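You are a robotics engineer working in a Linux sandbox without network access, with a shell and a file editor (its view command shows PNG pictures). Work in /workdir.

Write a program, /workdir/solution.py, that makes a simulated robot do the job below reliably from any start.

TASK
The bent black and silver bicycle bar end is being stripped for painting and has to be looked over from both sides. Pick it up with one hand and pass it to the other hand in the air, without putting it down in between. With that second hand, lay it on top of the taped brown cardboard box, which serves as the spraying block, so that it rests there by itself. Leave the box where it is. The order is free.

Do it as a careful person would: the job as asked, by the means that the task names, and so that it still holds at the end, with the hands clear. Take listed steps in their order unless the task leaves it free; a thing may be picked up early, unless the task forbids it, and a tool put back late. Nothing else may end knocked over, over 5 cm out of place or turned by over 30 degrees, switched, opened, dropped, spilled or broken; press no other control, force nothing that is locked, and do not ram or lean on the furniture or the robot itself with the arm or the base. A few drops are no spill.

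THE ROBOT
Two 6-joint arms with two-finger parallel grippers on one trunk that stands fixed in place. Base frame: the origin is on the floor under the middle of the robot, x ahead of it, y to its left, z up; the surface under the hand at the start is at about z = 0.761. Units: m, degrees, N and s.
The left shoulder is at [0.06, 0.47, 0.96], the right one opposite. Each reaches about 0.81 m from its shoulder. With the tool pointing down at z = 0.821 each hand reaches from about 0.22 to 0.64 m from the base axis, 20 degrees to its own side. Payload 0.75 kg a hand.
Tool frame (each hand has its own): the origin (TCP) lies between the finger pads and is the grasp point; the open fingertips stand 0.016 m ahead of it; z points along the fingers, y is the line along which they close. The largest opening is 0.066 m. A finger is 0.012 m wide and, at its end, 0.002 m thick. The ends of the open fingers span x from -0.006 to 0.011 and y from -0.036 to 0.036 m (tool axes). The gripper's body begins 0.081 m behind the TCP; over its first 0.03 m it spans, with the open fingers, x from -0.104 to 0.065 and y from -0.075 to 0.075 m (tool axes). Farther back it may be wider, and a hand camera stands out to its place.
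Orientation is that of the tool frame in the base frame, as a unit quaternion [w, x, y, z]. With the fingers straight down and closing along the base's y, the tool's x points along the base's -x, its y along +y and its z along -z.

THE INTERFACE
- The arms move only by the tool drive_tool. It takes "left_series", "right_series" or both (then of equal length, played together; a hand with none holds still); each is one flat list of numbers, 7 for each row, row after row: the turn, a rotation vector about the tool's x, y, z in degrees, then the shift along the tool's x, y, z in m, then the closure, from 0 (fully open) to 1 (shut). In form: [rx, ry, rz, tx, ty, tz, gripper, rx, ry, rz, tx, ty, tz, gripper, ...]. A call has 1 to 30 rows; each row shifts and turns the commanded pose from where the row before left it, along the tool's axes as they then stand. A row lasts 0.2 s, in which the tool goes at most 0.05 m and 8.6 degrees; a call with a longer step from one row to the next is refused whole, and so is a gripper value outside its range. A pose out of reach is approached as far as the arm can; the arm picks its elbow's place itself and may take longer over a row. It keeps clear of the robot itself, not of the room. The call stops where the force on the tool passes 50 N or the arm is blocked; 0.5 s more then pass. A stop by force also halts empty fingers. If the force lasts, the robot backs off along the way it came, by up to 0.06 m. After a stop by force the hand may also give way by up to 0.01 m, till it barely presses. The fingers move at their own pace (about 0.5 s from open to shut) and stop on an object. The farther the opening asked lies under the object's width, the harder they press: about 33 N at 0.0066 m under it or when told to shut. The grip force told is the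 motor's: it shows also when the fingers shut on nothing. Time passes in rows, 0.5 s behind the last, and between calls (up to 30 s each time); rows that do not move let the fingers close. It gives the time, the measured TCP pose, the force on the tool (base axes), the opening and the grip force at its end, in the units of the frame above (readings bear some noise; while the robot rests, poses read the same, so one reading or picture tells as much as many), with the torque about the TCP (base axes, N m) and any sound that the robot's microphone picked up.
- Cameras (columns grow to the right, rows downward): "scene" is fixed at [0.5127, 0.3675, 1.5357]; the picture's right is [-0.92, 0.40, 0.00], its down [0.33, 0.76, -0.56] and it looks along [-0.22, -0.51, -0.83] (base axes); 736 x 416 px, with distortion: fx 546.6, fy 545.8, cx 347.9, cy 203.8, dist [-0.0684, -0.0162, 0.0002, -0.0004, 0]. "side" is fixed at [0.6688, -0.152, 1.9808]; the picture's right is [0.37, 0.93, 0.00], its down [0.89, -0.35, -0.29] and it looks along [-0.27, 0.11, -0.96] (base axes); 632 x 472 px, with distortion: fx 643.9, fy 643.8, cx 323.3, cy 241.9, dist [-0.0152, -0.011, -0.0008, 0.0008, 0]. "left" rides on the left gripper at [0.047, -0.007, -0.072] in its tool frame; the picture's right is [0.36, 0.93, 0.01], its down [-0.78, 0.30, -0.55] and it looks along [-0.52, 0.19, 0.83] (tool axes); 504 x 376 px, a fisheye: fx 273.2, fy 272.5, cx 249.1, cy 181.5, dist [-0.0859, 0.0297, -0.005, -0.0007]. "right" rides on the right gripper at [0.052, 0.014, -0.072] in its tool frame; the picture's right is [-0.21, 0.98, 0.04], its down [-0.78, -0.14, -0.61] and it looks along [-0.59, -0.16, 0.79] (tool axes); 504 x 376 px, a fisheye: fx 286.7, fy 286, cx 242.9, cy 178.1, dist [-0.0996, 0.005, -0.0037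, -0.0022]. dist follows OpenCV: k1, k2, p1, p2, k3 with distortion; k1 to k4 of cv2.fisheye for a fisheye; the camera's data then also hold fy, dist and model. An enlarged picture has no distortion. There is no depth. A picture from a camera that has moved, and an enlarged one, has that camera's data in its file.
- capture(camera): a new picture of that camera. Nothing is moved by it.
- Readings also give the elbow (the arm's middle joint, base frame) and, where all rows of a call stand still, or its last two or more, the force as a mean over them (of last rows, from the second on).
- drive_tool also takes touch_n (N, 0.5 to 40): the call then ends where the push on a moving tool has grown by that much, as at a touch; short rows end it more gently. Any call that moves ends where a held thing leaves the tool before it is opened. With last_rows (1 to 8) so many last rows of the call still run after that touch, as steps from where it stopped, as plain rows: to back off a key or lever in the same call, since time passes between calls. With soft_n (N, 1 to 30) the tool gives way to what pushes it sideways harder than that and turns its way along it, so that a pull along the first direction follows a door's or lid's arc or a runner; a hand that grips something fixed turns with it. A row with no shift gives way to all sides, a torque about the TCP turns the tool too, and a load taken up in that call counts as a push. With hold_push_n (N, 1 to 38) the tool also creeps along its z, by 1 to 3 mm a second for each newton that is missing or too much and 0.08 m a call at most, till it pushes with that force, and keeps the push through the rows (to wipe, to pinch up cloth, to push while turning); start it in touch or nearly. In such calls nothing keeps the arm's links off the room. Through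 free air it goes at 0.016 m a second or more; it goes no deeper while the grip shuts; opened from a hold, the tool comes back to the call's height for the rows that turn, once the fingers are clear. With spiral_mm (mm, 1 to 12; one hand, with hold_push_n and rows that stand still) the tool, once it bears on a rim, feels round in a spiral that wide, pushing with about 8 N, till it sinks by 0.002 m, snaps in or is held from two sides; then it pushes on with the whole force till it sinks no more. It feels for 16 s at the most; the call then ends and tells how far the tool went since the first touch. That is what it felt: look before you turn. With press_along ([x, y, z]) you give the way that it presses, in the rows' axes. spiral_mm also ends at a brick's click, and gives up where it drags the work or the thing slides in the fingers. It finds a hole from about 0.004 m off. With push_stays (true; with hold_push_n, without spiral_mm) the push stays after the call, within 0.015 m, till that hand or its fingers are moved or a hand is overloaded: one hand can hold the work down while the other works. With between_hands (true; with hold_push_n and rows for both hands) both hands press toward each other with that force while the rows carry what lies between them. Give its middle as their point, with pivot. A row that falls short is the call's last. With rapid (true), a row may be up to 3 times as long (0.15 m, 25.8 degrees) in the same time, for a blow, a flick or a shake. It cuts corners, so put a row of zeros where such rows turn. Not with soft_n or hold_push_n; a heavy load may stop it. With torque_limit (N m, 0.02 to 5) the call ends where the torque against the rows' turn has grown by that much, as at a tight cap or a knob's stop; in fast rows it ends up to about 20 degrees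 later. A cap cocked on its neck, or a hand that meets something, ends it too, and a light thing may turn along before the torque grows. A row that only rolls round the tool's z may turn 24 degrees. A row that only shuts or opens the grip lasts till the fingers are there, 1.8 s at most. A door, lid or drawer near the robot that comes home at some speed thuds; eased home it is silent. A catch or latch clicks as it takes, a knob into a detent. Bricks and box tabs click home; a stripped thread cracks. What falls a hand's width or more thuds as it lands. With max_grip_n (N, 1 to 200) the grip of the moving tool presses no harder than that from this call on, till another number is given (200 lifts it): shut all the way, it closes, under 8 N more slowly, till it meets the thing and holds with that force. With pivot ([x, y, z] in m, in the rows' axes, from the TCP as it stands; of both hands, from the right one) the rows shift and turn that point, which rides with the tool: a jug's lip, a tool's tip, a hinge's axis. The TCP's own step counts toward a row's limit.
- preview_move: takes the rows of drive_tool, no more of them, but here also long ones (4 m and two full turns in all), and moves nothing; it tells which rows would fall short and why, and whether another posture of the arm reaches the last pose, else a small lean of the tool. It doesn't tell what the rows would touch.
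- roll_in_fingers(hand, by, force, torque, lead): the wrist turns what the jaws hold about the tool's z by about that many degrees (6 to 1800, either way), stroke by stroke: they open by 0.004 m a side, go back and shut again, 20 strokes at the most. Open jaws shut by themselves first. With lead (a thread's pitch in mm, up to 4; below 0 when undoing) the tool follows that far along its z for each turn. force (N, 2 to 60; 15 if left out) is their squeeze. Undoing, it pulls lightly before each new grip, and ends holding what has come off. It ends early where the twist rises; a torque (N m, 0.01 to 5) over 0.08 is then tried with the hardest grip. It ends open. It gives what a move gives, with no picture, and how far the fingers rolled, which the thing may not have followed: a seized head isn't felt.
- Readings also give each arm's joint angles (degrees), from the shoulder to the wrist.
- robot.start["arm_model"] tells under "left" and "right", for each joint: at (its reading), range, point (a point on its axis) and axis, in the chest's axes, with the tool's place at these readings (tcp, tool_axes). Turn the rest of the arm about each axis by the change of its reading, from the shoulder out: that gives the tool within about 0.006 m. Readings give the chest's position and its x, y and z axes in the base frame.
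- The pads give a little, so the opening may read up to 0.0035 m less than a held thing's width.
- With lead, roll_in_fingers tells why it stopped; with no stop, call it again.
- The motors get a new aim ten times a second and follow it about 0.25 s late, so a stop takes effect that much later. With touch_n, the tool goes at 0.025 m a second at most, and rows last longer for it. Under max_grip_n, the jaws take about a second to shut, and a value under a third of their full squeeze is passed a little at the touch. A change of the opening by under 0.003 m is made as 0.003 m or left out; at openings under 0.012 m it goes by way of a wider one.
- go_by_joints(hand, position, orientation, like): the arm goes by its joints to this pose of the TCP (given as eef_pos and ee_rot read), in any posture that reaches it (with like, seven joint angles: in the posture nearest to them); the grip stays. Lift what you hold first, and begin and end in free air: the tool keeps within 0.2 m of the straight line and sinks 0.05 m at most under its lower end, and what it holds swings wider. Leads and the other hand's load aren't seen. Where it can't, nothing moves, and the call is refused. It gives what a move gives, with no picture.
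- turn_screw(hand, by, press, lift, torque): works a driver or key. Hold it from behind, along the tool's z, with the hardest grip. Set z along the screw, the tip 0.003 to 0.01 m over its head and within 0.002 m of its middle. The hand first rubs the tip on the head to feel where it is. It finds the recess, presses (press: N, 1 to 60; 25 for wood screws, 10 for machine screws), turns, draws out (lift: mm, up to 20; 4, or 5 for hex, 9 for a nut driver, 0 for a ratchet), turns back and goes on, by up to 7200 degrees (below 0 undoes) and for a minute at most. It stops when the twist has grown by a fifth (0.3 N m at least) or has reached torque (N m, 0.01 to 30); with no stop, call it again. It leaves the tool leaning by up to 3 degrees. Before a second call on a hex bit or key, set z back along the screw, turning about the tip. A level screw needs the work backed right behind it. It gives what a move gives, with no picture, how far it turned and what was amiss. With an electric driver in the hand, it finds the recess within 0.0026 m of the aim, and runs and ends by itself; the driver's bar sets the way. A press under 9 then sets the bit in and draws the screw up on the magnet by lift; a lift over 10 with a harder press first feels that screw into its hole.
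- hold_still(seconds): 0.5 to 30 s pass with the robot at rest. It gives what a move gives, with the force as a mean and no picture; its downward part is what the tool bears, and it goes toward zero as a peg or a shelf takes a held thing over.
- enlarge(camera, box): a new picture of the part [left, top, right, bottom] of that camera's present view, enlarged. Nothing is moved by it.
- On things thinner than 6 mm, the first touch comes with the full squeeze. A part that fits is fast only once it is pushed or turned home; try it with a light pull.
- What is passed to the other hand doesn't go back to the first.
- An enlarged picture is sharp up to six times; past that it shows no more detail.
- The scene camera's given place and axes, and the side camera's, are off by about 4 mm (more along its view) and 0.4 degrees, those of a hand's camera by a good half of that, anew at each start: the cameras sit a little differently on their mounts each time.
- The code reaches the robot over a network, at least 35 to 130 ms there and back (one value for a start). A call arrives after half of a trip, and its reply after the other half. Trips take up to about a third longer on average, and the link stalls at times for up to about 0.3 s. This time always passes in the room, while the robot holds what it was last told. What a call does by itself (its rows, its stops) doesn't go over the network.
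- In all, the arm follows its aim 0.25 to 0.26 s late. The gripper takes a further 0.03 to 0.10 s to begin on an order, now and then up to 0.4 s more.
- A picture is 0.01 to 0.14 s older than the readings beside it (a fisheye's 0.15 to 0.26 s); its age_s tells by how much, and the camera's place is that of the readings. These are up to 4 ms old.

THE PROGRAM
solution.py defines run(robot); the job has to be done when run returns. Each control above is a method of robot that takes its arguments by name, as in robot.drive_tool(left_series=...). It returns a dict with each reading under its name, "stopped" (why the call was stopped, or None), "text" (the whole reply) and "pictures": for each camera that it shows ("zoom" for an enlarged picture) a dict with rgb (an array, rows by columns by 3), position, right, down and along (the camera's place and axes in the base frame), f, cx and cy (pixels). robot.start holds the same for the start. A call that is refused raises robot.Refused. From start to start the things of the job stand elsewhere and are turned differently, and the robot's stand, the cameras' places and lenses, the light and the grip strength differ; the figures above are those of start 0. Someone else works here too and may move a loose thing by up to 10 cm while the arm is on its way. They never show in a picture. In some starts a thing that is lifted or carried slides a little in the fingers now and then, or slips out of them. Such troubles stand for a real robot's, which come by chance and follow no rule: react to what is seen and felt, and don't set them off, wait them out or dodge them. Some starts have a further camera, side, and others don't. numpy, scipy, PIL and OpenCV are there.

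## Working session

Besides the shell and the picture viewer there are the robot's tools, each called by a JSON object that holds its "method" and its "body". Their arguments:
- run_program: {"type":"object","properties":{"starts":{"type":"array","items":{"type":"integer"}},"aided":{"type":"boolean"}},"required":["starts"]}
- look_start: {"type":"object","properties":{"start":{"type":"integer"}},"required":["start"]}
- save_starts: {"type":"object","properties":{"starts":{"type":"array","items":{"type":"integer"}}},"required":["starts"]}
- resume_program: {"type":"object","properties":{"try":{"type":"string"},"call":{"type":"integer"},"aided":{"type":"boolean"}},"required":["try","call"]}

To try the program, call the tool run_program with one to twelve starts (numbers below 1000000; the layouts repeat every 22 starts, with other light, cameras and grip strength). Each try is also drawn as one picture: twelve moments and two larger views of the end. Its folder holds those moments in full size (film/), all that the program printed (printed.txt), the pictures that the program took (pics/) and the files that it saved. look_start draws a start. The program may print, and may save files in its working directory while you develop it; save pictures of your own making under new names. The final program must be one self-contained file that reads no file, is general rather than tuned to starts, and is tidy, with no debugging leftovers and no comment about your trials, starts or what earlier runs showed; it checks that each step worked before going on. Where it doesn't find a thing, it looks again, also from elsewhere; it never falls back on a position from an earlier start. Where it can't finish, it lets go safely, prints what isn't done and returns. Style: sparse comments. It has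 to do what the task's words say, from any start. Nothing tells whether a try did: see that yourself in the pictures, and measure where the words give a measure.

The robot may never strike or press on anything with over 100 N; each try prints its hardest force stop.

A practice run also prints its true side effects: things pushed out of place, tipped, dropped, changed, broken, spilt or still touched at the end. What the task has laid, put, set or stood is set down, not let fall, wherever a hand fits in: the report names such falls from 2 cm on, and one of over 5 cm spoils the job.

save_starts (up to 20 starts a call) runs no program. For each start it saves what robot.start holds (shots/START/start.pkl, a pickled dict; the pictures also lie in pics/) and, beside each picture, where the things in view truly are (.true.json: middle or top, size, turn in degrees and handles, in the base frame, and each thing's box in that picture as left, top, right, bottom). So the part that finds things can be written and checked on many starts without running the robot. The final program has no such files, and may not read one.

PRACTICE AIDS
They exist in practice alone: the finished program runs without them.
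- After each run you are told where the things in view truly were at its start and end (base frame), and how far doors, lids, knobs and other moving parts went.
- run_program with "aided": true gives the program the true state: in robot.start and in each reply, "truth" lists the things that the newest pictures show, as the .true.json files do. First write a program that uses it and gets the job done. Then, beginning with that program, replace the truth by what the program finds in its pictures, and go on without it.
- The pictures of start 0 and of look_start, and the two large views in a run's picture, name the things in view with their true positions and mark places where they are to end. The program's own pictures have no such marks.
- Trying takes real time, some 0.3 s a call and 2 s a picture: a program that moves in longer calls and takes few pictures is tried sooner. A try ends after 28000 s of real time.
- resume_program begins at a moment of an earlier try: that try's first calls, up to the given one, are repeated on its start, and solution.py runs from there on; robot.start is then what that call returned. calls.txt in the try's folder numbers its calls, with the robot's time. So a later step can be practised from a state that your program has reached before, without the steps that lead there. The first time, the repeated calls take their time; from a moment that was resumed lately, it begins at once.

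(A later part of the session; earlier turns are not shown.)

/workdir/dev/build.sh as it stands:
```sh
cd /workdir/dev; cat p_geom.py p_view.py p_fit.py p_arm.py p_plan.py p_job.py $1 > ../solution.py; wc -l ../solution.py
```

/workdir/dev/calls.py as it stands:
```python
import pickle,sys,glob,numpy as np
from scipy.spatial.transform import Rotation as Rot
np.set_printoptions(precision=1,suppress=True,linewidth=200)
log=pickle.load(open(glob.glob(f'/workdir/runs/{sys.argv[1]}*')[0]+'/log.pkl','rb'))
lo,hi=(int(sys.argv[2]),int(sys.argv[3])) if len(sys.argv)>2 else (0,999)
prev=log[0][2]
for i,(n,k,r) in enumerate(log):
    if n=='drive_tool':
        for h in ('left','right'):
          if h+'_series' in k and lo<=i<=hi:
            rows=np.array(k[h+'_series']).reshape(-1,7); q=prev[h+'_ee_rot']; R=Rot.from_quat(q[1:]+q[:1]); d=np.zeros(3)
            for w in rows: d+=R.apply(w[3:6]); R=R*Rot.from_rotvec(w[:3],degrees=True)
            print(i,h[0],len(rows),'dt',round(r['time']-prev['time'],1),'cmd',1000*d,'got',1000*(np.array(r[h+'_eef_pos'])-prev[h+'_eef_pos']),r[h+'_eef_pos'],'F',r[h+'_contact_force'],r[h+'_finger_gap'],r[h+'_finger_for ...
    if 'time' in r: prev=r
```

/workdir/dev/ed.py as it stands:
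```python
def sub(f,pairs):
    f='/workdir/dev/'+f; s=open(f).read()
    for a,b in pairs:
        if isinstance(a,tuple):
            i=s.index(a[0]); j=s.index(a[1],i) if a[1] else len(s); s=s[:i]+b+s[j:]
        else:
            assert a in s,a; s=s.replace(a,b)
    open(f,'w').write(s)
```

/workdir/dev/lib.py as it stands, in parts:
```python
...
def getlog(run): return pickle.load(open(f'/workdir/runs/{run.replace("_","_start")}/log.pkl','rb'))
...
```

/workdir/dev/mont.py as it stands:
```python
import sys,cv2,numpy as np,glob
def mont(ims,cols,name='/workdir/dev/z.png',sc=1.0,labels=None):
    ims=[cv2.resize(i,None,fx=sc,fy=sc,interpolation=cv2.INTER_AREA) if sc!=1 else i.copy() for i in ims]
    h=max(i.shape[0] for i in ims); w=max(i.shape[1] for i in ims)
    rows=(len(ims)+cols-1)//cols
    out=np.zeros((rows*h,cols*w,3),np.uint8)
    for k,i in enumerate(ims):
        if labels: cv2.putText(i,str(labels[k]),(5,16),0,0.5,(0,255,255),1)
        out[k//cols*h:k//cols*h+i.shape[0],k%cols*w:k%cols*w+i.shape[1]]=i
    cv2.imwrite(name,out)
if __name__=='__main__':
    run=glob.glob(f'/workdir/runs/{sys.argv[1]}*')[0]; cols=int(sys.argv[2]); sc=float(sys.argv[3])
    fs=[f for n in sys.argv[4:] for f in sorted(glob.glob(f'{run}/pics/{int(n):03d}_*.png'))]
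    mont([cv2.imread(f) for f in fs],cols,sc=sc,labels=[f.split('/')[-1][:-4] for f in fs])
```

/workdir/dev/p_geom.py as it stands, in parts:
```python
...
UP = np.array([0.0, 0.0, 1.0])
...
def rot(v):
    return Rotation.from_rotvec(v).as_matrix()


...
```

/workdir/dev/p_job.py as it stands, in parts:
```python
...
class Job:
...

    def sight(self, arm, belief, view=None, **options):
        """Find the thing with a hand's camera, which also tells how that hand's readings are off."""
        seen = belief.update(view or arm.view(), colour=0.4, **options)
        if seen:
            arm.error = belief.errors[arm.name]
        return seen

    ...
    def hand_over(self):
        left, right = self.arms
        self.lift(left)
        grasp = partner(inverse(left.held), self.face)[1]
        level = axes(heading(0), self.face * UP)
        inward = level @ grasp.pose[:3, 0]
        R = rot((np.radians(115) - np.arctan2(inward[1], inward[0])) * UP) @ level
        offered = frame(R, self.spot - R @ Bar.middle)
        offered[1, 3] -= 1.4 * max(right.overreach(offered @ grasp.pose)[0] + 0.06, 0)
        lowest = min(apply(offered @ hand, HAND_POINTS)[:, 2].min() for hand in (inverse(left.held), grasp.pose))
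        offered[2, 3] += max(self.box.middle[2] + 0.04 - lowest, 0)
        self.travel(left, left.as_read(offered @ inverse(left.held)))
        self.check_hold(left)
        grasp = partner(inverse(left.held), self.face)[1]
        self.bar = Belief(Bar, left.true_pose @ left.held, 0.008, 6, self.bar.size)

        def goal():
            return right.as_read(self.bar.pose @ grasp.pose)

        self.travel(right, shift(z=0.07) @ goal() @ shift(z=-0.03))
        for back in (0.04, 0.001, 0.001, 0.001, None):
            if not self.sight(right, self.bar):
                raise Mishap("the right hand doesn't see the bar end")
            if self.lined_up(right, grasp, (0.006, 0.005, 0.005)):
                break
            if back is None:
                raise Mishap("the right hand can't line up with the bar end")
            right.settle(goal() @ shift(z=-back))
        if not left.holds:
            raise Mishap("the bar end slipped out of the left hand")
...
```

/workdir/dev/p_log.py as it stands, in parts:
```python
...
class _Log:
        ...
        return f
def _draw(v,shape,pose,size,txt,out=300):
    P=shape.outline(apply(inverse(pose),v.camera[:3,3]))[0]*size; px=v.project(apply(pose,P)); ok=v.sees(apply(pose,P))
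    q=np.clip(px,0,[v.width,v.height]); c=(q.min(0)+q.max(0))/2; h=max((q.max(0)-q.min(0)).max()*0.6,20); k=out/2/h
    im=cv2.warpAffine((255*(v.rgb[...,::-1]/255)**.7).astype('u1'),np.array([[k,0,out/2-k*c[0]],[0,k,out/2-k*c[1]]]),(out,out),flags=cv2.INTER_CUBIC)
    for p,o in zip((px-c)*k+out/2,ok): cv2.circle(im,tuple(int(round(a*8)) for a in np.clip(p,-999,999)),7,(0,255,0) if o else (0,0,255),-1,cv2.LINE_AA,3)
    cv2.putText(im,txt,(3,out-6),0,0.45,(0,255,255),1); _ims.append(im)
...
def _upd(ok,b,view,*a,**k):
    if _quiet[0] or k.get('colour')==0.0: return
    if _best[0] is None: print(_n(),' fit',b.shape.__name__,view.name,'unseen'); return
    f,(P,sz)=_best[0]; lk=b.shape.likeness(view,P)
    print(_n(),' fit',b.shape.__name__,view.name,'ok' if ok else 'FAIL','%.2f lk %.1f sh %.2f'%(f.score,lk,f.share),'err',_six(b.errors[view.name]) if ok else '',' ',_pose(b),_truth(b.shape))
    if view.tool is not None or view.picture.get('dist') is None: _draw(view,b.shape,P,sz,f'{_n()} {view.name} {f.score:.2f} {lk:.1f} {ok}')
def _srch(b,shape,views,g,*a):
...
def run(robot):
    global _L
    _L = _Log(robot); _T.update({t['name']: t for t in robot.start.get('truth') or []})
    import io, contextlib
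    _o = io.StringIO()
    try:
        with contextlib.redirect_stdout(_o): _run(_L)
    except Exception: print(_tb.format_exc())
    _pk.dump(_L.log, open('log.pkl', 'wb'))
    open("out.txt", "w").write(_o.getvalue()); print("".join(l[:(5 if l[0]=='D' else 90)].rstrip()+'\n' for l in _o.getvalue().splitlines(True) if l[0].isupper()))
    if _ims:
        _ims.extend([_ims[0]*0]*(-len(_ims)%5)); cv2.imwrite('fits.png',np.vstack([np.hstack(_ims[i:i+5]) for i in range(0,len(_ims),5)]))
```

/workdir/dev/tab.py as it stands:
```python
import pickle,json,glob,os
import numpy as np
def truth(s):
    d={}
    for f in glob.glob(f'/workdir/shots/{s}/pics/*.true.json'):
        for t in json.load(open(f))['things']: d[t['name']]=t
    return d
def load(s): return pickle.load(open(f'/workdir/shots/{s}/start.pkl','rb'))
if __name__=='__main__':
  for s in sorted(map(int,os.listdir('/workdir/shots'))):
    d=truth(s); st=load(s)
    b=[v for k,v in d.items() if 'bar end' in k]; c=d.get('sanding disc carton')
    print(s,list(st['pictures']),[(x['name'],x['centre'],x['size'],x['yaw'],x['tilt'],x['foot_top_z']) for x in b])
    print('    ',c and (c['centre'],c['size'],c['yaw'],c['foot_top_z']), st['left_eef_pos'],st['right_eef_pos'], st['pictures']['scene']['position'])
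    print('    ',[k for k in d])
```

{"method": "run_program", "body": {"starts": [5,17], "aided": true}}

```text
start 5: the program ran to its end; ended at 226 s after 157 calls; force stops 0; side effects: left bar end tipped; picture: runs/015_start5/film.png
truly, at the start (base frame, m): left bar end middle [0.473, 0.151, 0.782], turned 90.0 degrees; sanding disc carton middle [0.43, -0.343, 0.803], turned 110.0 degrees; polishing mop middle [0.591, 0.061, 0.791], turned -100.0 degrees; hex key middle [0.626, 0.156, 0.77], turned 126.0 degrees; filter door middle [0.659, -0.428, 0.969], turned to 0.0 degrees (shut 0.0, open 110.0); bar of polishing compound middle [0.566, 0.303, 0.78], turned -33.0 degrees; hand brush middle [0.452, -0.538, 0.807], turned 3.0 degrees; extractor switch middle [0.65, -0.547, 1.057], turned to -0.0 degrees (shut 0.0, open 50.0)
truly, at the end (base frame, m): left bar end middle [0.436, 0.125, 0.782], turned 3.0 degrees; sanding disc carton middle [0.43, -0.343, 0.803], turned 110.0 degrees; pinch bolt middle [0.344, 0.148, 0.783], turned 3.0 degrees; bar of polishing compound middle [0.566, 0.303, 0.78], turned -33.0 degrees; hand brush middle [0.452, -0.538, 0.807], turned 3.0 degrees; filter door middle [0.659, -0.428, 0.969], turned to 0.0 degrees (shut 0.0, open 110.0); hex key middle [0.626, 0.156, 0.77], turned 126.0 degrees; extractor switch middle [0.65, -0.547, 1.057], turned to -0.0 degrees (shut 0.0, open 50.0); polishing mop middle [0.591, 0.061, 0.791], turned -100.0 degrees; dust drawer middle [0.699, -0.434, 0.84], slid to 0.0 (shut 0.0, open 0.09)
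truly, parts that move: filter door turns from 0 (shut) to 110 (open) degrees: 0 at the start, 0 to 0 on the way, 0 at the end; extractor switch turns from 0 (shut) to 50 (open) degrees: -0 at the start, -0 to -0 on the way, -0 at the end; dust drawer slides from 0 (shut) to 90 (open) mm: 0 at the start, 0 to 0 on the way, 0 at the end; table vice screw turns from -634 (shut) to 2336 (open) degrees: 0 at the start, 0 to 0 on the way, 0 at the end; drill table slides from 0 (shut) to 200 (open) mm: -0 at the start, -0 to -0 on the way, -0 at the end; table crank turns from 0 (shut) to 8000 (open) degrees: -0 at the start, -0 to -0 on the way, -0 at the end
Setback: the left hand stopped: stopped in row 9 (left hand): the held thing left the tool
Setback: the right hand doesn't see the bar end
Setback: the right hand doesn't see the bar end
Setback: the right hand doesn't see the bar end
Setback: the right hand doesn't see the bar end
Setback: the right hand doesn't see the bar end
Not done: the bar end wasn't passed to the other hand, and the bar end isn't seen resting

start 17: the program ran to its end; ended at 327 s after 226 calls; force stops 0; side effects: left bar end tipped; picture: runs/015_start17/film.png
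truly, at the start (base frame, m): left bar end middle [0.449, 0.138, 0.783], turned 160.0 degrees; sanding disc carton middle [0.457, -0.23, 0.804], turned -69.0 degrees; pinch bolt middle [0.543, 0.134, 0.789], turned 160.0 degrees; hex key middle [0.617, 0.263, 0.771], turned -35.0 degrees; polishing mop middle [0.69, 0.148, 0.791], turned -59.0 degrees; bar of polishing compound middle [0.578, 0.4, 0.781], turned -40.0 degrees
truly, at the end (base frame, m): left bar end middle [0.435, 0.121, 0.783], turned 0.0 degrees; sanding disc carton middle [0.457, -0.23, 0.804], turned -69.0 degrees; pinch bolt middle [0.345, 0.15, 0.784], turned 0.0 degrees; hand brush middle [0.498, -0.396, 0.807], turned 6.0 degrees; bar of polishing compound middle [0.578, 0.4, 0.781], turned -40.0 degrees; hex key middle [0.617, 0.263, 0.771], turned -35.0 degrees; filter door middle [0.7, -0.276, 0.97], turned to 0.0 degrees (shut 0.0, open 110.0); extractor switch middle [0.696, -0.395, 1.057], turned to -0.0 degrees (shut 0.0, open 50.0); sanding block middle [0.601, 0.526, 0.783], turned -24.0 degrees; alloy bar middle [0.468, -0.637, 0.772], turned -99.0 degrees; dust drawer middle [0.74, -0.28, 0.84], slid to 0.0 (shut 0.0, open 0.09); polishing mop middle [0.69, 0.148, 0.791], turned -59.0 degrees
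truly, parts that move: extractor switch turns from 0 (shut) to 50 (open) degrees: -0 at the start, -0 to -0 on the way, -0 at the end; filter door turns from 0 (shut) to 110 (open) degrees: 0 at the start, 0 to 0 on the way, 0 at the end; table crank turns from 0 (shut) to 8000 (open) degrees: -0 at the start, -0 to -0 on the way, -0 at the end; dust drawer slides from 0 (shut) to 90 (open) mm: 0 at the start, 0 to 0 on the way, 0 at the end
Setback: the right hand can't reach [ 0.444 -0.079  0.938]
Setback: the right hand doesn't see the bar end
Setback: the right hand doesn't see the bar end
Setback: the right hand doesn't see the bar end
Setback: the right hand doesn't see the bar end
Setback: the right hand doesn't see the bar end
Not done: the bar end wasn't passed to the other hand, and the bar end isn't seen resting
```

```bash
cd /workdir && grep -v settle runs/015_start17/out.txt | cut -c1-190 | head -70
```

```text
0 == survey
0 search Box () ('[ 0.452 -0.227  0.835] yaw -69 tilt 0', [0.91, 0.95, 0.7, 0.81]) T [0.457, -0.23, 0.804] -69.0 0
0 search Bar () ('[0.445 0.139 0.775] yaw 160 tilt 4', [0.61, 0.82, 0.72, 0.61]) T [0.449, 0.138, 0.783] 160.0 4
0 == pick front 0.645 bench 0.763 t 0
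4  fit Bar left ok 0.72 lk 1.0 sh 1.00 err 0 0 2 | -0.0 3.0 0.2   [0.447 0.151 0.777] yaw 160 tilt 4 T [0.449, 0.138, 0.783] 160.0 4
8  fit Bar left ok 0.66 lk 1.0 sh 1.00 err 0 -0 3 | 0.1 2.6 0.2   [0.447 0.151 0.778] yaw 160 tilt 4 T [0.449, 0.138, 0.783] 160.0 4
17 touch True off [-1.  1.  7.] left [0.38  0.168 0.784] F [-0.5, 0.8, 3.3] gap 0.0558 t 33.7
19  fit Bar left ok 0.72 lk 1.0 sh 0.95 err 0 -0 3 | 0.8 2.3 0.3   [0.448 0.151 0.778] yaw 160 tilt 4 T [0.449, 0.138, 0.783] 160.0 4
20 took ('leg', 30, 0) left [0.38  0.168 0.784] F [-4.4, 7.2, 1.0] gap 0.0211 t 36.9
23  hold left [0.86, 0.7, 0.0, 0.0] pitch 29 [0.444 0.156 0.87 ] yaw 159 tilt 2 T [0.447, 0.145, 0.876] 159.0 2
23 == set_down front 0.645 bench 0.763 t 40
30 touch True off [-2.  3.  9.] left [0.376 0.108 0.826] F [-0.4, 1.5, -6.3] gap 0.0211 t 54.1
34 == survey
40  fit Box scene ok 0.92 lk 1.0 sh 1.00 err 0 0 0 | -0.0 -0.2 0.0   [ 0.461 -0.224  0.835] yaw -69 tilt 0 T [0.457, -0.23, 0.804] -69.0 0
40  fit Box side ok 0.95 lk 1.0 sh 1.00 err -3 -2 -1 | -0.2 0.3 0.1   [ 0.455 -0.227  0.834] yaw -69 tilt 0 T [0.457, -0.23, 0.804] -69.0 0
40  fit Box left unseen
40  fit Box right ok 0.88 lk 1.0 sh 0.51 err -1 1 1 | 2.8 -0.7 -0.0   [ 0.453 -0.226  0.835] yaw -69 tilt 0 T [0.457, -0.23, 0.804] -69.0 0
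40 search Bar () ('[0.414 0.148 0.801] yaw -132 tilt 90', [0.64, 0.7, 0.74]) T [0.413, 0.142, 0.808] -132.0 90
40 == pick front 0.645 bench 0.763 t 64
43  fit Bar left ok 0.70 lk 1.0 sh 0.67 err 0 0 -1 | -0.8 2.2 -0.1   [0.415 0.153 0.8  ] yaw -134 tilt 90 T [0.413, 0.142, 0.808] -132.0 90
46  fit Bar left ok 0.75 lk 1.0 sh 0.58 err -1 -1 5 | -2.4 2.5 0.6   [0.412 0.15  0.804] yaw -134 tilt 90 T [0.413, 0.142, 0.808] -132.0 90
58 touch False off [ 0. -1. -9.] left [0.364 0.098 0.807] F [1.6, -1.3, 5.4] gap 0.0562 t 91.5
60  fit Bar left ok 0.86 lk 1.0 sh 0.51 err -0 -2 5 | -1.4 2.2 0.3   [0.413 0.15  0.804] yaw -134 tilt 90 T [0.413, 0.142, 0.808] -132.0 90
61 took ('leg', 0, 0) left [0.364 0.098 0.806] F [3.4, -2.3, 5.7] gap 0.0199 t 94.6
64  hold left [0.89, 0.85, 0.6, 0.0] pitch 31 [0.406 0.153 0.92 ] yaw -135 tilt 91 T [0.409, 0.148, 0.921] -133.0 92
64 == set_down front 0.645 bench 0.763 t 99
80 touch True off [ 3. -3. -8.] left [0.417 0.077 0.795] F [1.1, 2.9, 1.0] gap 0.0203 t 118.6
84 == survey
90  fit Box scene ok 0.92 lk 1.0 sh 1.00 err 0 0 -0 | 0.0 -0.1 0.0   [ 0.461 -0.225  0.835] yaw -69 tilt 0 T [0.457, -0.23, 0.804] -69.0 0
90  fit Box side ok 0.95 lk 1.0 sh 1.00 err -3 -2 -1 | -0.2 0.3 0.1   [ 0.455 -0.227  0.834] yaw -69 tilt 0 T [0.457, -0.23, 0.804] -69.0 0
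90  fit Box left ok 0.87 lk 1.0 sh 0.84 err 0 -1 -2 | 1.3 1.7 -0.4   [ 0.455 -0.229  0.833] yaw -69 tilt 1 T [0.457, -0.23, 0.804] -69.0 0
90  fit Box right ok 0.89 lk 1.0 sh 0.51 err -1 1 1 | 3.3 -0.5 0.1   [ 0.454 -0.228  0.834] yaw -69 tilt 1 T [0.457, -0.23, 0.804] -69.0 0
90 search Bar () ('[0.379 0.129 0.772] yaw -84 tilt 176', [0.59, 0.67, 0.57, 0.38]) T [0.384, 0.132, 0.783] -84.0 176
90 == pick front 0.645 bench 0.762 t 130
93  fit Bar left ok 0.70 lk 1.0 sh 1.00 err 0 -0 3 | 2.1 3.8 -0.1   [0.389 0.128 0.776] yaw -86 tilt 176 T [0.384, 0.132, 0.783] -84.0 176
96  fit Bar left ok 0.74 lk 1.0 sh 0.83 err -1 2 5 | 0.2 4.3 -0.0   [0.388 0.131 0.778] yaw -85 tilt 176 T [0.384, 0.132, 0.783] -84.0 176
105 touch True off [1. 0. 4.] left [0.414 0.17  0.788] F [6.4, -6.1, 1.2] gap 0.0562 t 159.3
107  fit Bar left ok 0.71 lk 1.0 sh 0.71 err -1 3 5 | -1.0 3.7 0.2   [0.387 0.131 0.778] yaw -85 tilt 176 T [0.384, 0.132, 0.783] -84.0 176
108 took ('ring', 5, 0) left [0.414 0.17  0.788] F [5.6, -3.2, 0.5] gap 0.0203 t 162.6
111  hold left [0.93, 0.82, 0.0, 0.0] pitch 2 [0.389 0.136 0.873] yaw -86 tilt 177 T [0.388, 0.135, 0.878] -85.0 175
111 == hand_over front 0.645 bench 0.762 t 166
115  hold left [0.78, 0.77, 0.7, 0.72] pitch 2 [ 0.36  -0.077  0.878] yaw 1 tilt 175 T [0.358, -0.08, 0.882] 2.0 178
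118  fit Bar right ok 0.44 lk 1.0 sh 0.91 err -0 1 2 | -0.6 -0.6 1.4   [ 0.361 -0.074  0.888] yaw 8 tilt 166 T [0.357, -0.08, 0.882] 2.0 178
Setback: the right hand can't reach [ 0.444 -0.079  0.938]
119 == survey
123  hold left [0.78, 0.75, 0.74, 0.77] pitch 2 [ 0.359 -0.077  0.878] yaw 1 tilt 175 T [0.357, -0.081, 0.882] 2.0 178
125  fit Box scene ok 0.90 lk 1.0 sh 1.00 err 0 0 -0 | 0.1 -0.1 0.0   [ 0.461 -0.227  0.834] yaw -69 tilt 1 T [0.457, -0.23, 0.804] -69.0 0
125  fit Box side ok 0.95 lk 1.0 sh 1.00 err -3 -1 -1 | -0.2 0.3 0.1   [ 0.455 -0.228  0.834] yaw -69 tilt 1 T [0.457, -0.23, 0.804] -69.0 0
125  fit Box left ok 0.91 lk 1.0 sh 0.30 err -0 5 5 | -0.5 1.8 -1.5   [ 0.457 -0.226  0.834] yaw -69 tilt 0 T [0.457, -0.23, 0.804] -69.0 0
125  fit Box right ok 0.73 lk 1.0 sh 0.35 err -0 1 0 | 3.0 -1.2 -1.0   [ 0.456 -0.225  0.834] yaw -69 tilt 0 T [0.457, -0.23, 0.804] -69.0 0
125 == hand_over front 0.645 bench 0.762 t 191
128  hold left [0.73, 0.72, 0.69, 0.72] pitch 2 [ 0.349 -0.069  0.878] yaw 2 tilt 179 T [0.347, -0.072, 0.881] 3.0 174
131  fit Bar right ok 0.58 lk 1.0 sh 0.90 err -0 0 0 | 2.6 0.6 -0.4   [ 0.348 -0.067  0.877] yaw 1 tilt 174 T [0.347, -0.072, 0.881] 3.0 174
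134  fit Bar right FAIL 0.65 lk 0.0 sh 1.00 err    [ 0.348 -0.067  0.877] yaw 1 tilt 174 T [0.347, -0.072, 0.881] 3.0 174
Setback: the right hand doesn't see the bar end
136 == survey
140  hold left [0.74, 0.73, 0.68, 0.72] pitch 2 [ 0.349 -0.069  0.878] yaw 2 tilt 179 T [0.347, -0.072, 0.881] 3.0 174
142  fit Box scene ok 0.90 lk 1.0 sh 1.00 err 0 -0 0 | 0.0 -0.1 0.0   [ 0.461 -0.226  0.834] yaw -69 tilt 1 T [0.457, -0.23, 0.804] -69.0 0
142  fit Box side ok 0.95 lk 1.0 sh 1.00 err -3 -2 -1 | -0.2 0.3 0.1   [ 0.455 -0.228  0.834] yaw -69 tilt 0 T [0.457, -0.23, 0.804] -69.0 0
142  fit Box left FAIL 0.92 lk 0.0 sh 0.23 err    [ 0.455 -0.228  0.834] yaw -69 tilt 0 T [0.457, -0.23, 0.804] -69.0 0
142  fit Box right ok 0.81 lk 1.0 sh 0.26 err 0 1 1 | 2.9 -0.6 -1.1   [ 0.456 -0.226  0.834] yaw -69 tilt 0 T [0.457, -0.23, 0.804] -69.0 0
142 == hand_over front 0.645 bench 0.762 t 214
145  hold left [0.73, 0.72, 0.68, 0.71] pitch 2 [ 0.349 -0.069  0.878] yaw 2 tilt 179 T [0.347, -0.072, 0.881] 3.0 174
148  fit Bar right ok 0.58 lk 1.0 sh 0.90 err -0 0 -0 | 2.8 -0.1 -0.5   [ 0.348 -0.067  0.875] yaw 1 tilt 173 T [0.347, -0.072, 0.881] 3.0 173
152  fit Bar right FAIL 0.65 lk 0.0 sh 1.00 err    [ 0.348 -0.067  0.875] yaw 1 tilt 173 T [0.347, -0.072, 0.881] 3.0 173
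Setback: the right hand doesn't see the bar end
154 == survey
158  hold left [0.73, 0.72, 0.69, 0.7] pitch 2 [ 0.349 -0.069  0.878] yaw 2 tilt 179 T [0.347, -0.072, 0.881] 3.0 173
160  fit Box scene ok 0.91 lk 1.0 sh 1.00 err 0 0 0 | 0.0 -0.1 0.0   [ 0.461 -0.226  0.834] yaw -69 tilt 0 T [0.457, -0.23, 0.804] -69.0 0
160  fit Box side ok 0.95 lk 1.0 sh 1.00 err -3 -2 -1 | -0.2 0.3 0.1   [ 0.455 -0.228  0.834] yaw -69 tilt 0 T [0.457, -0.23, 0.804] -69.0 0
```

View /workdir/runs/015_start17/fits.png

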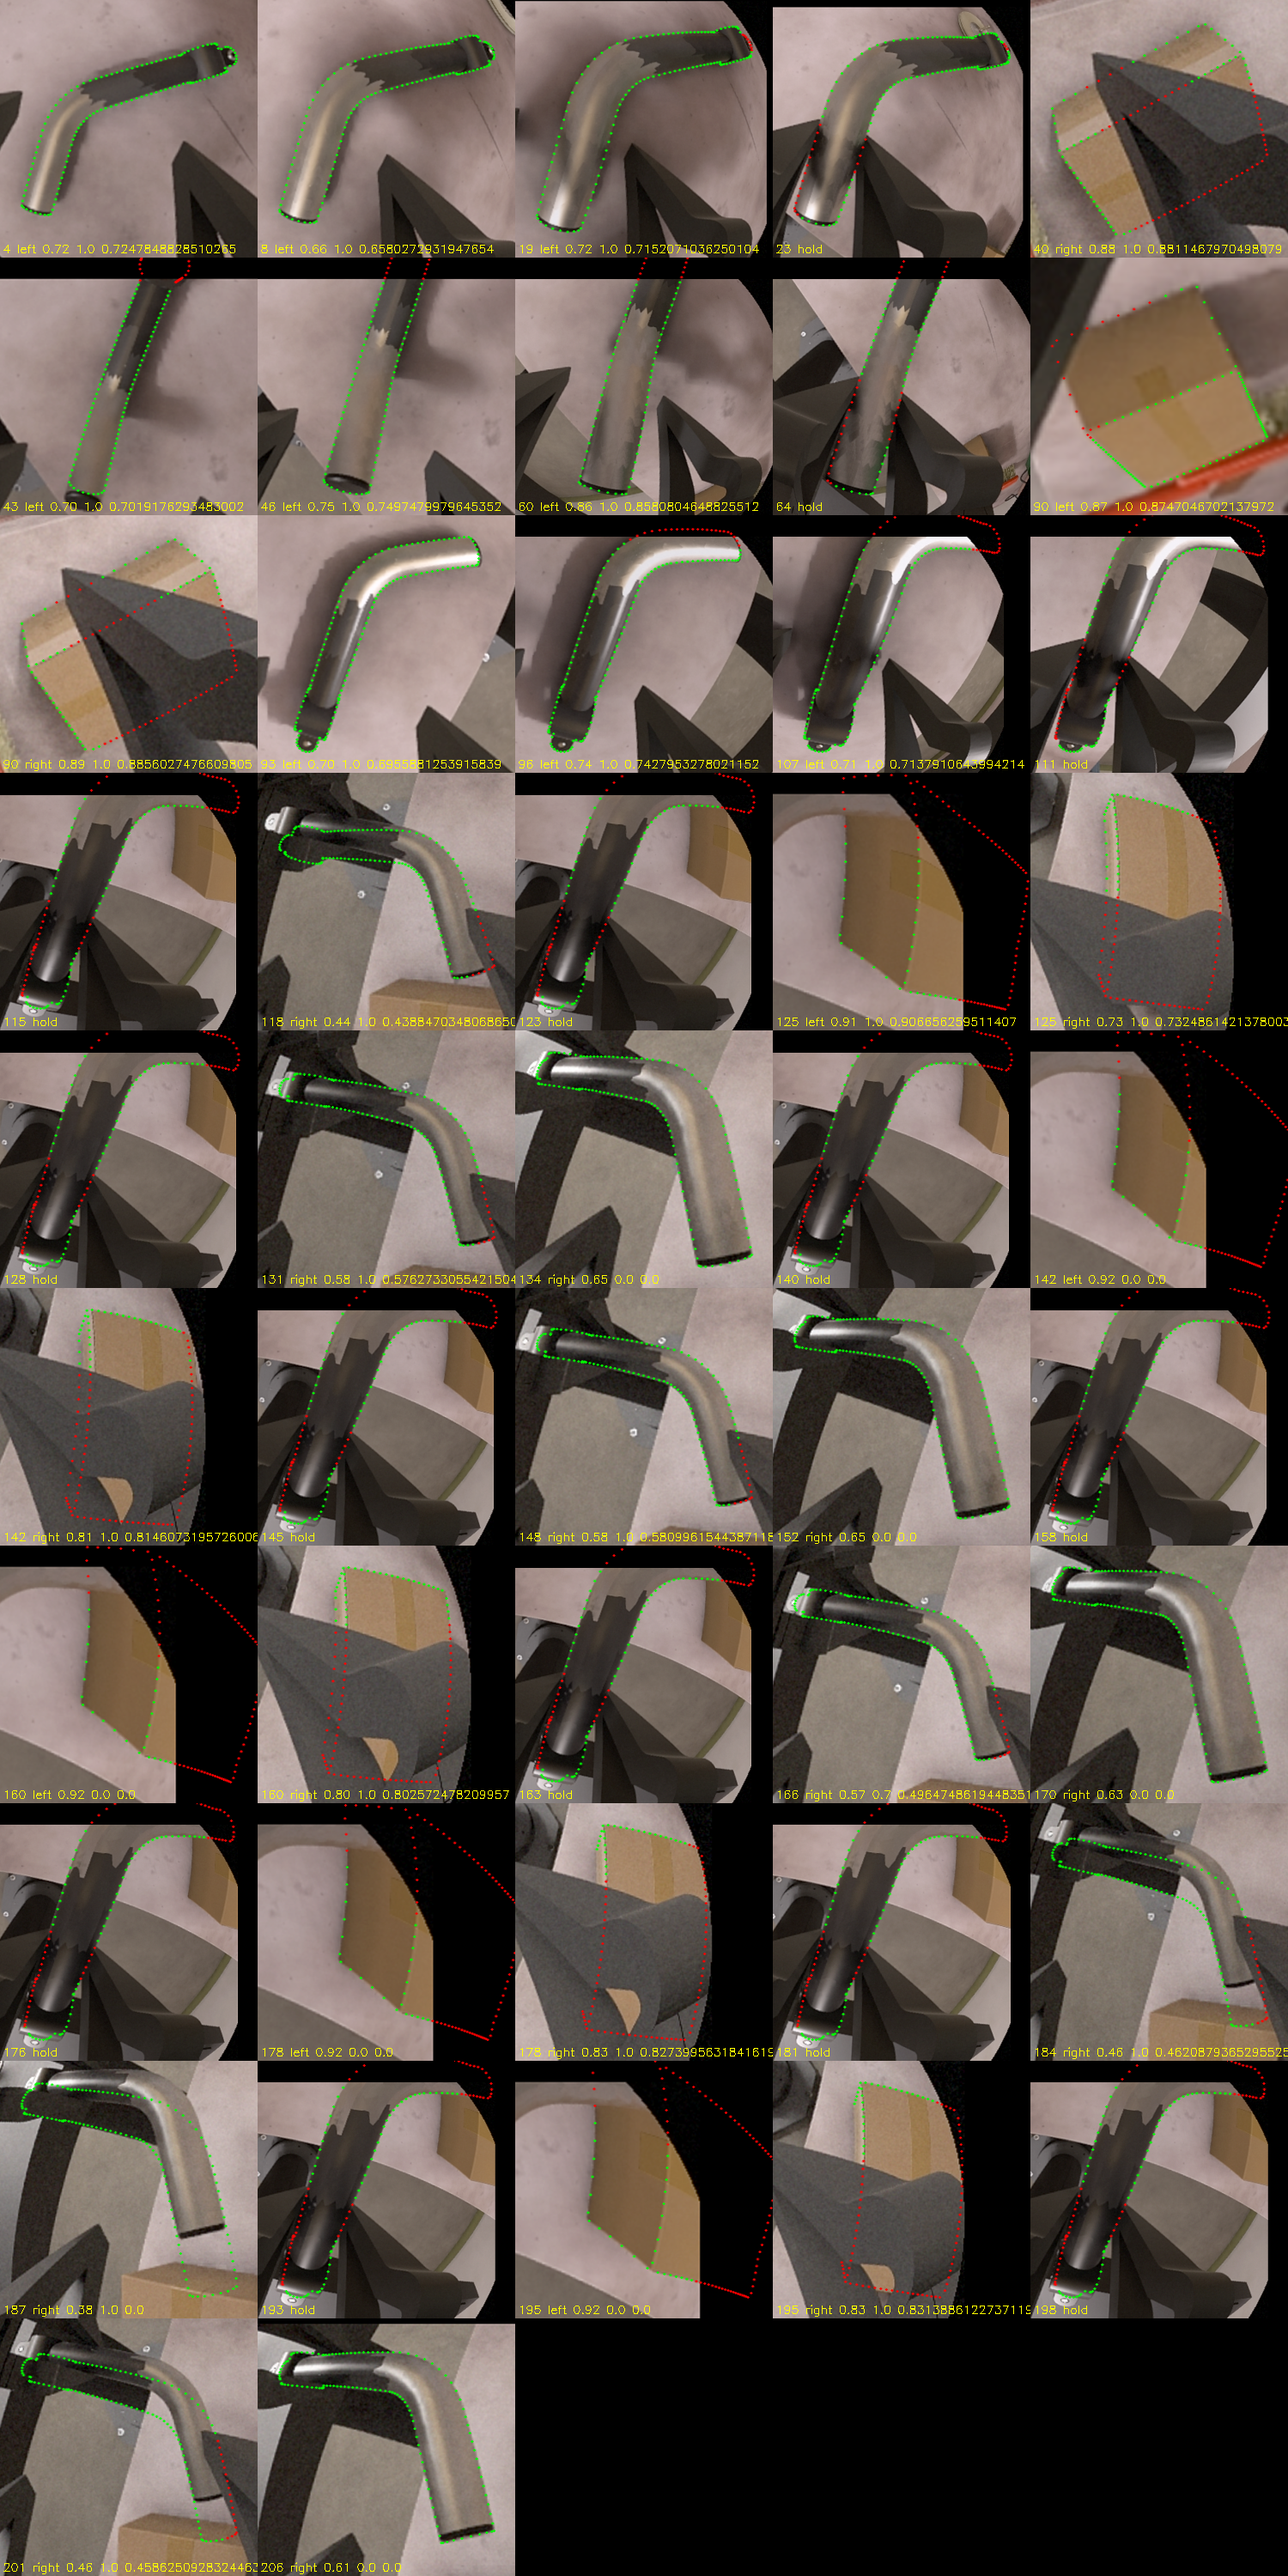

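```bash
cd /workdir && python - <<'E'
import glob,re
for d in sorted(glob.glob('runs/01[1235]_start*')):
    s=open(d+'/out.txt').read(); o=[]
    for part in s.split('== ')[1:]:
        if part.startswith('hand_over'): o.append(' '.join(f'{a}/{b}' for a,b in re.findall(r'fit Bar right \w+ (\S+) lk (\S+)',part)))
    print(d[5:],' | '.join(o))
E
grep -v settle runs/015_start5/out.txt | grep -v "fit Box" | cut -c1-170 | head -42
```

```text
011_start1 0.70/1.0 0.89/1.0 0.91/1.0
011_start11 0.76/1.0 0.79/1.0 0.81/1.0
011_start2 0.66/1.0 0.89/1.0 0.87/1.0
011_start4 0.90/1.0 0.86/1.0 0.86/1.0
011_start6 0.65/1.0 0.89/1.0 0.90/1.0
011_start8 0.64/1.0 0.88/1.0 0.91/1.0
012_start10 0.66/1.0 0.85/1.0 0.86/1.0
012_start12 0.95/1.0 0.95/1.0 0.96/1.0
012_start13 0.67/1.0 0.89/1.0 0.91/1.0
012_start14 0.71/1.0 0.90/1.0 0.92/1.0
012_start15 0.79/1.0 0.88/1.0 0.82/1.0
012_start5 0.81/1.0 0.84/1.0 0.89/1.0
012_start6 0.63/1.0 0.90/1.0 0.91/1.0
012_start9 0.94/1.0 0.94/1.0 0.94/1.0
013_start16 0.72/1.0 0.84/1.0 0.89/1.0
013_start17 0.82/1.0 0.93/1.0 0.94/1.0
013_start18 
013_start20 0.86/1.0 0.86/1.0 0.84/1.0
013_start21 0.91/1.0 0.93/1.0 0.93/1.0
013_start34 0.70/1.0 0.82/1.0 0.89/1.0
015_start17 0.44/1.0 | 0.58/1.0 0.65/0.0 | 0.58/1.0 0.65/0.0 | 0.57/0.7 0.63/0.0 | 0.46/1.0 0.38/1.0 | 0.46/1.0 0.61/0.0
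015_start5 0.72/1.0 0.62/0.0 | 0.69/1.0 0.61/0.0 | 0.71/1.0 0.61/0.0 | 0.68/1.0 0.64/0.0 | 0.72/1.0 0.64/0.0
0 == survey
0 search Box () ('[ 0.419 -0.344  0.836] yaw -69 tilt 1', [0.79, 0.76, 0.54, 0.61]) T [0.43, -0.343, 0.803] 110.0 0
0 search Bar () ('[0.478 0.156 0.782] yaw 90 tilt 4', [0.63, 0.68, 0.51, 0.52]) T [0.473, 0.151, 0.782] 90.0 4
0 == pick front 0.620 bench 0.767 t 0
4  fit Bar left ok 0.66 lk 1.0 sh 1.00 err -0 -0 -3 | 3.6 2.4 -0.3   [0.469 0.151 0.778] yaw 87 tilt 4 T [0.473, 0.151, 0.782] 90.0 4
8  fit Bar left ok 0.67 lk 1.0 sh 1.00 err -2 -2 -2 | 3.1 1.3 -1.0   [0.466 0.148 0.778] yaw 87 tilt 4 T [0.473, 0.151, 0.782] 90.0 4
16 touch True off [ 1. -0.  8.] left [0.461 0.215 0.78 ] F [0.4, -0.9, -2.8] gap 0.0558 t 33.3
18  fit Bar left ok 0.71 lk 1.0 sh 1.00 err -2 -4 -2 | 2.9 1.6 -1.4   [0.466 0.147 0.778] yaw 87 tilt 4 T [0.473, 0.151, 0.782] 90.0 4
19 took ('leg', 30, 0) left [0.461 0.215 0.78 ] F [4.4, -2.4, 0.4] gap 0.021 t 36.3
   # 20 stopped in row 9 (left hand): the held thing left the tool; the commanded pose is now the measured one 
Setback: the left hand stopped: stopped in row 9 (left hand): the held thing left the tool; the commanded pose is now the measured one
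23 == survey
29 search Bar () ('[0.524 0.183 0.778] yaw 119 tilt 176', [0.66, 0.66, 0.51]) T [0.527, 0.188, 0.782] 119.0 176
29 == pick front 0.620 bench 0.768 t 48
32  fit Bar left ok 0.55 lk 1.0 sh 1.00 err 0 0 2 | 4.0 1.2 -0.1   [0.533 0.189 0.781] yaw 117 tilt 177 T [0.527, 0.188, 0.782] 119.0 176
35  fit Bar left ok 0.70 lk 1.0 sh 0.81 err 1 1 1 | 3.4 1.7 -0.1   [0.533 0.189 0.781] yaw 117 tilt 177 T [0.527, 0.188, 0.782] 119.0 176
46 touch True off [ 2. -1.  3.] left [0.525 0.144 0.786] F [-2.2, 1.5, 3.6] gap 0.0564 t 77.6
48  fit Bar left ok 0.71 lk 1.0 sh 0.74 err -0 1 1 | 2.4 2.3 -0.5   [0.533 0.189 0.781] yaw 117 tilt 177 T [0.527, 0.188, 0.782] 119.0 176
49 took ('ring', 5, 0) left [0.524 0.144 0.786] F [-22.7, 16.2, 0.6] gap 0.0198 t 81.0
52  hold left [0.89, 0.89, 0.56, 0.0] pitch 6 [0.522 0.201 0.87 ] yaw 119 tilt 178 T [0.516, 0.198, 0.87] 120.0 178
52 == hand_over front 0.620 bench 0.768 t 85
55  hold left [0.67, 0.66, 0.52, 0.65] pitch 6 [ 0.38  -0.067  0.884] yaw -5 tilt 180 T [0.377, -0.067, 0.883] -4.0 176
58  fit Bar right ok 0.72 lk 1.0 sh 1.00 err -0 0 -0 | 1.5 1.2 0.4   [ 0.378 -0.066  0.882] yaw -4 tilt 176 T [0.377, -0.067, 0.883] -4.0 176
63  fit Bar right FAIL 0.62 lk 0.0 sh 1.00 err    [ 0.378 -0.066  0.882] yaw -4 tilt 176 T [0.377, -0.067, 0.883] -4.0 176
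Setback: the right hand doesn't see the bar end
65 == survey
69  hold left [0.68, 0.67, 0.52, 0.65] pitch 6 [ 0.38  -0.067  0.884] yaw -5 tilt 180 T [0.377, -0.067, 0.883] -4.0 176
71 == hand_over front 0.620 bench 0.769 t 112
74  hold left [0.66, 0.66, 0.51, 0.64] pitch 6 [ 0.379 -0.066  0.882] yaw -5 tilt 180 T [0.376, -0.066, 0.881] -4.0 176
77  fit Bar right ok 0.69 lk 1.0 sh 1.00 err -0 0 -0 | 1.8 1.1 0.4   [ 0.378 -0.065  0.879] yaw -4 tilt 174 T [0.376, -0.066, 0.881] -4.0 175
82  fit Bar right FAIL 0.61 lk 0.0 sh 1.00 err    [ 0.378 -0.065  0.879] yaw -4 tilt 174 T [0.376, -0.066, 0.881] -4.0 175
Setback: the right hand doesn't see the bar end
84 == survey
88  hold left [0.68, 0.68, 0.0, 0.65] pitch 6 [ 0.379 -0.066  0.882] yaw -5 tilt 180 T [0.376, -0.066, 0.881] -4.0 175
90 == hand_over front 0.620 bench 0.770 t 136
93  hold left [0.68, 0.67, 0.0, 0.65] pitch 6 [ 0.379 -0.066  0.882] yaw -5 tilt 180 T [0.376, -0.066, 0.881] -4.0 175
96  fit Bar right ok 0.71 lk 1.0 sh 1.00 err -0 0 -0 | 1.5 1.2 0.4   [ 0.378 -0.065  0.88 ] yaw -4 tilt 175 T [0.376, -0.066, 0.881] -4.0 175
100  fit Bar right FAIL 0.61 lk 0.0 sh 1.00 err    [ 0.378 -0.065  0.88 ] yaw -4 tilt 175 T [0.376, -0.066, 0.88] -4.0 175
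Setback: the right hand doesn't see the bar end
102 == survey
106  hold left [0.68, 0.67, 0.0, 0.63] pitch 6 [ 0.379 -0.066  0.882] yaw -5 tilt 180 T [0.376, -0.067, 0.88] -4.0 175
108 == hand_over front 0.620 bench 0.771 t 159
```

```bash
cd /workdir/dev && export OMP_NUM_THREADS=1 && python - <<'E'
from ed import sub
sub('p_job.py',[("def sight(self, arm, belief, view=None, **options):","def sight(self, arm, belief, view=None, colour=0.4, **options):"),("colour=0.4, **options)\n        if seen","colour=colour, **options)\n        if seen"),
("if not self.sight(right, self.bar):","if not self.sight(right, self.bar, colour=0.0, least=0.5, tries=8):"),
("        R = rot((np.radians(115) - np.arctan2(inward[1], inward[0])) * UP) @ level\n","        bearing = np.radians((115, 100, 130)[self.tried[\"pass\"] % 3])\n        self.tried[\"pass\"] += 1\n        R = rot((bearing - np.arctan2(inward[1], inward[0])) * UP) @ level\n")])
sub('p_log.py',[("{lk:.1f} {ok}')","{lk:.1f} {bool(ok)}')"),("txt,out=300","txt,out=220"),("%5","%7"),("i:i+5","i:i+7"),("len(_ims),5","len(_ims),7")])
E
sh build.sh p_log.py; python calls.py 012_start12 84 100; python calls.py 013_start18 18 32
```

```text
1309 ../solution.py
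84 l 9 dt 32.4 cmd [-29.8  40.2  10.1] got [-27.9  38.2   8.2] [0.3018, 0.3375, 1.0075] F [11.4, -6.9, 3.2] 0.053 0.1  
85 r 13 dt 3.3 cmd [-30.  -39.9  10.7] got [-30.9 -42.6  14.6] [0.3008, -0.3391, 1.0099] F [11.6, 5.5, 4.2] 0.0528 0.0  
92 r 25 dt 21.0 cmd [  21.4   47.3 -120. ] got [  23.3   45.9 -112.9] [0.3239, -0.2934, 0.8969] F [-2.3, -2.9, 3.9] 0.0559 0.1  
95 r 13 dt 3.8 cmd [-32.6   9.1 -77.2] got [-30.6  10.7 -76.5] [0.2933, -0.2827, 0.8204] F [2.8, 1.4, 6.3] 0.0559 0.0  
98 r 4 dt 2.0 cmd [ -2.8   0.6 -25.6] got [ -2.3   1.5 -25.1] [0.2905, -0.2807, 0.7952] F [1.1, 2.4, 6.7] 0.0559 0.0  
99 r 1 dt 0.8 cmd [ 0.  0. -3.] got [-0.2 -0.1 -2.7] [0.2903, -0.2808, 0.7925] F [2.6, 2.5, 6.5] 0.0559 0.1  
100 r 1 dt 0.7 cmd [ 0.  0. -3.] got [-0.2 -0.1 -3. ] [0.2901, -0.2809, 0.7895] F [2.0, 3.7, 6.1] 0.0559 0.0  
19 l 3 dt 1.9 cmd [0. 0. 0.] got [ 0.3  1.  -0.2] [0.4635, 0.2061, 0.786] F [10.9, -6.7, 6.4] 0.023 30.9  
20 l 9 dt 2.3 cmd [  1.9  -0.2 102.1] got [-4.2 -0.7 83.4] [0.4593, 0.2054, 0.8694] F [-2.0, -0.3, -8.5] 0.0211 0.2  
23 l 3 dt 1.6 cmd [0. 0. 0.] got [ 0.7 -0.3  0.9] [0.4601, 0.2054, 0.8713] F [4.4, -3.8, -6.1] 0.0527 0.1  
24 l 12 dt 3.0 cmd [  4.6  -1.4 139.9] got [  3.5  -0.1 139.1] [0.4636, 0.2053, 1.0104] F [-0.8, -0.5, -8.8] 0.0527 0.1  
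25 l 7 dt 1.9 cmd [-132.8   94.9  -19.4] got [-133.1   92.9  -10.4] [0.3305, 0.2982, 1.0] F [10.7, -9.0, 3.6] 0.0527 0.0  
32 l 29 dt 36.4 cmd [-29.7  40.1   8.4] got [-28.2  38.7  10.4] [0.3014, 0.3374, 1.01] F [10.5, -6.9, 3.7] 0.0527 0.0  
```

```bash
cd /workdir/dev && python - <<'E'
from lib import *
log=getlog('013_18'); print(log[25][2].keys(), log[25][2].get('pictures'))
E
grep -n "^ *2[3-6]" ../runs/013_start18/calls.txt | cut -c1-100 | head
```

```text
dict_keys(['stopped', 'text', 'time', 'left_eef_pos', 'left_ee_rot', 'left_contact_force', 'left_wrist_torque', 'left_finger_gap', 'left_finger_force', 'left_joint angles', 'left_elbow', 'right_eef_pos', 'right_ee_rot', 'right_contact_force', 'right_wrist_torque', 'right_finger_gap', 'right_finger_force', 'right_joint angles', 'right_elbow', "left joints allow a turn about the tool's z of", 'chest position', 'chest axes', 'truth', 'pictures']) {}
23:23 39.0 s drive_tool
24:24 42.0 s drive_tool
25:25 43.9 s drive_tool
26:26 44.0 s capture
```

{"method": "resume_program", "body": {"try": "013_start18", "call": 25, "aided": true}}

```text
start 18: the program ran to its end; ended at 44 s after 0 calls; force stops 0; side effects: left bar end tipped; picture: runs/016_start18/film.png
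truly, at the start (base frame, m): left bar end middle [0.486, 0.14, 0.784], turned 103.0 degrees; sanding disc carton middle [0.581, -0.195, 0.806], turned -44.0 degrees; pinch bolt middle [0.534, 0.059, 0.791], turned 103.0 degrees; hand brush middle [0.5, -0.428, 0.809], turned 5.0 degrees; filter door middle [0.704, -0.312, 0.971], turned to 0.0 degrees (shut 0.0, open 110.0)
truly, at the end (base frame, m): left bar end middle [0.505, 0.171, 0.809], turned 131.0 degrees; sanding disc carton middle [0.581, -0.195, 0.806], turned -44.0 degrees; hand brush middle [0.5, -0.428, 0.809], turned 5.0 degrees; hex key middle [0.561, 0.321, 0.772], turned -123.0 degrees; bar of polishing compound middle [0.569, 0.443, 0.782], turned -123.0 degrees; polishing mop middle [0.609, 0.19, 0.793], turned -60.0 degrees; pinch bolt middle [0.567, 0.105, 0.782], turned 131.0 degrees; filter door middle [0.704, -0.312, 0.971], turned to 0.0 degrees (shut 0.0, open 110.0); extractor switch middle [0.698, -0.432, 1.059], turned to -0.0 degrees (shut 0.0, open 50.0); alloy bar middle [0.454, -0.66, 0.774], turned -68.0 degrees
truly, parts that move: filter door turns from 0 (shut) to 110 (open) degrees: 0 at the start, 0 to 0 on the way, 0 at the end; extractor switch turns from 0 (shut) to 50 (open) degrees: -0 at the start, -0 to -0 on the way, -0 at the end; table vice screw turns from -634 (shut) to 2336 (open) degrees: 0 at the start, 0 to 0 on the way, 0 at the end
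Traceback (most recent call last):
  File "solution.py", line 1304, in run
    with contextlib.redirect_stdout(_o): _run(_L)
                                         ~~~~^^^^
  File "solution.py", line 1231, in run
    job = Job(robot)
  File "solution.py", line 825, in __init__
    self.arms = self.left, self.right = Arm(self, "left"), Arm(self, "right")
                                        ~~~^^^^^^^^^^^^^^
  File "solution.py", line 586, in __init__
    self.mount = inverse(self.pose) @ camera_pose(job.state["pictures"][name])
                                                  ~~~~~~~~~~~~~~~~~~~~~^^^^^^
KeyError: 'left'
```

```bash
cd /workdir/dev && python - <<'E'
from ed import sub
sub('p_log.py',[("    _L = _Log(robot);","    if not robot.start.get('pictures'): robot.start['pictures']={c:robot.capture(camera=c)['pictures'][c] for c in ('scene','side','left','right')}\n    _L = _Log(robot);")])
E
sh build.sh p_log.py
```

```text
1310 ../solution.py
```

{"method": "resume_program", "body": {"try": "013_start18", "call": 25, "aided": true}}

```text
start 18: the program ran to its end; ended at 213 s after 117 calls; force stops 0; side effects: none; picture: runs/017_start18/film.png
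truly, at the start (base frame, m): left bar end middle [0.486, 0.14, 0.784], turned 103.0 degrees; sanding disc carton middle [0.581, -0.195, 0.806], turned -44.0 degrees; pinch bolt middle [0.534, 0.059, 0.791], turned 103.0 degrees; hand brush middle [0.5, -0.428, 0.809], turned 5.0 degrees; filter door middle [0.704, -0.312, 0.971], turned to 0.0 degrees (shut 0.0, open 110.0)
truly, at the end (base frame, m): left bar end middle [0.582, -0.204, 0.857], turned 156.0 degrees; sanding disc carton middle [0.58, -0.195, 0.806], turned -43.0 degrees; hand brush middle [0.5, -0.428, 0.809], turned 5.0 degrees; hex key middle [0.561, 0.321, 0.772], turned -123.0 degrees; bar of polishing compound middle [0.569, 0.443, 0.782], turned -123.0 degrees; filter door middle [0.704, -0.312, 0.971], turned to 0.0 degrees (shut 0.0, open 110.0); polishing mop middle [0.609, 0.19, 0.793], turned -60.0 degrees; pinch bolt middle [0.676, -0.216, 0.863], turned 156.0 degrees; extractor switch middle [0.698, -0.432, 1.059], turned to -0.0 degrees (shut 0.0, open 50.0); filter cartridge middle [0.764, -0.315, 0.952], turned -85.0 degrees; dust drawer middle [0.743, -0.317, 0.842], slid to 0.0 (shut 0.0, open 0.09)
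truly, parts that move: filter door turns from 0 (shut) to 110 (open) degrees: 0 at the start, 0 to 0 on the way, 0 at the end; extractor switch turns from 0 (shut) to 50 (open) degrees: -0 at the start, -0 to -0 on the way, -0 at the end; table vice screw turns from -634 (shut) to 2336 (open) degrees: 0 at the start, 0 to 0 on the way, 0 at the end; table crank turns from 0 (shut) to 8000 (open) degrees: -0 at the start, -0 to -0 on the way, -0 at the end; drill table slides from 0 (shut) to 200 (open) mm: -0 at the start, -0 to -0 on the way, -0 at the end; dust drawer slides from 0 (shut) to 90 (open) mm: 0 at the start, 0 to 0 on the way, 0 at the end
Done:
```

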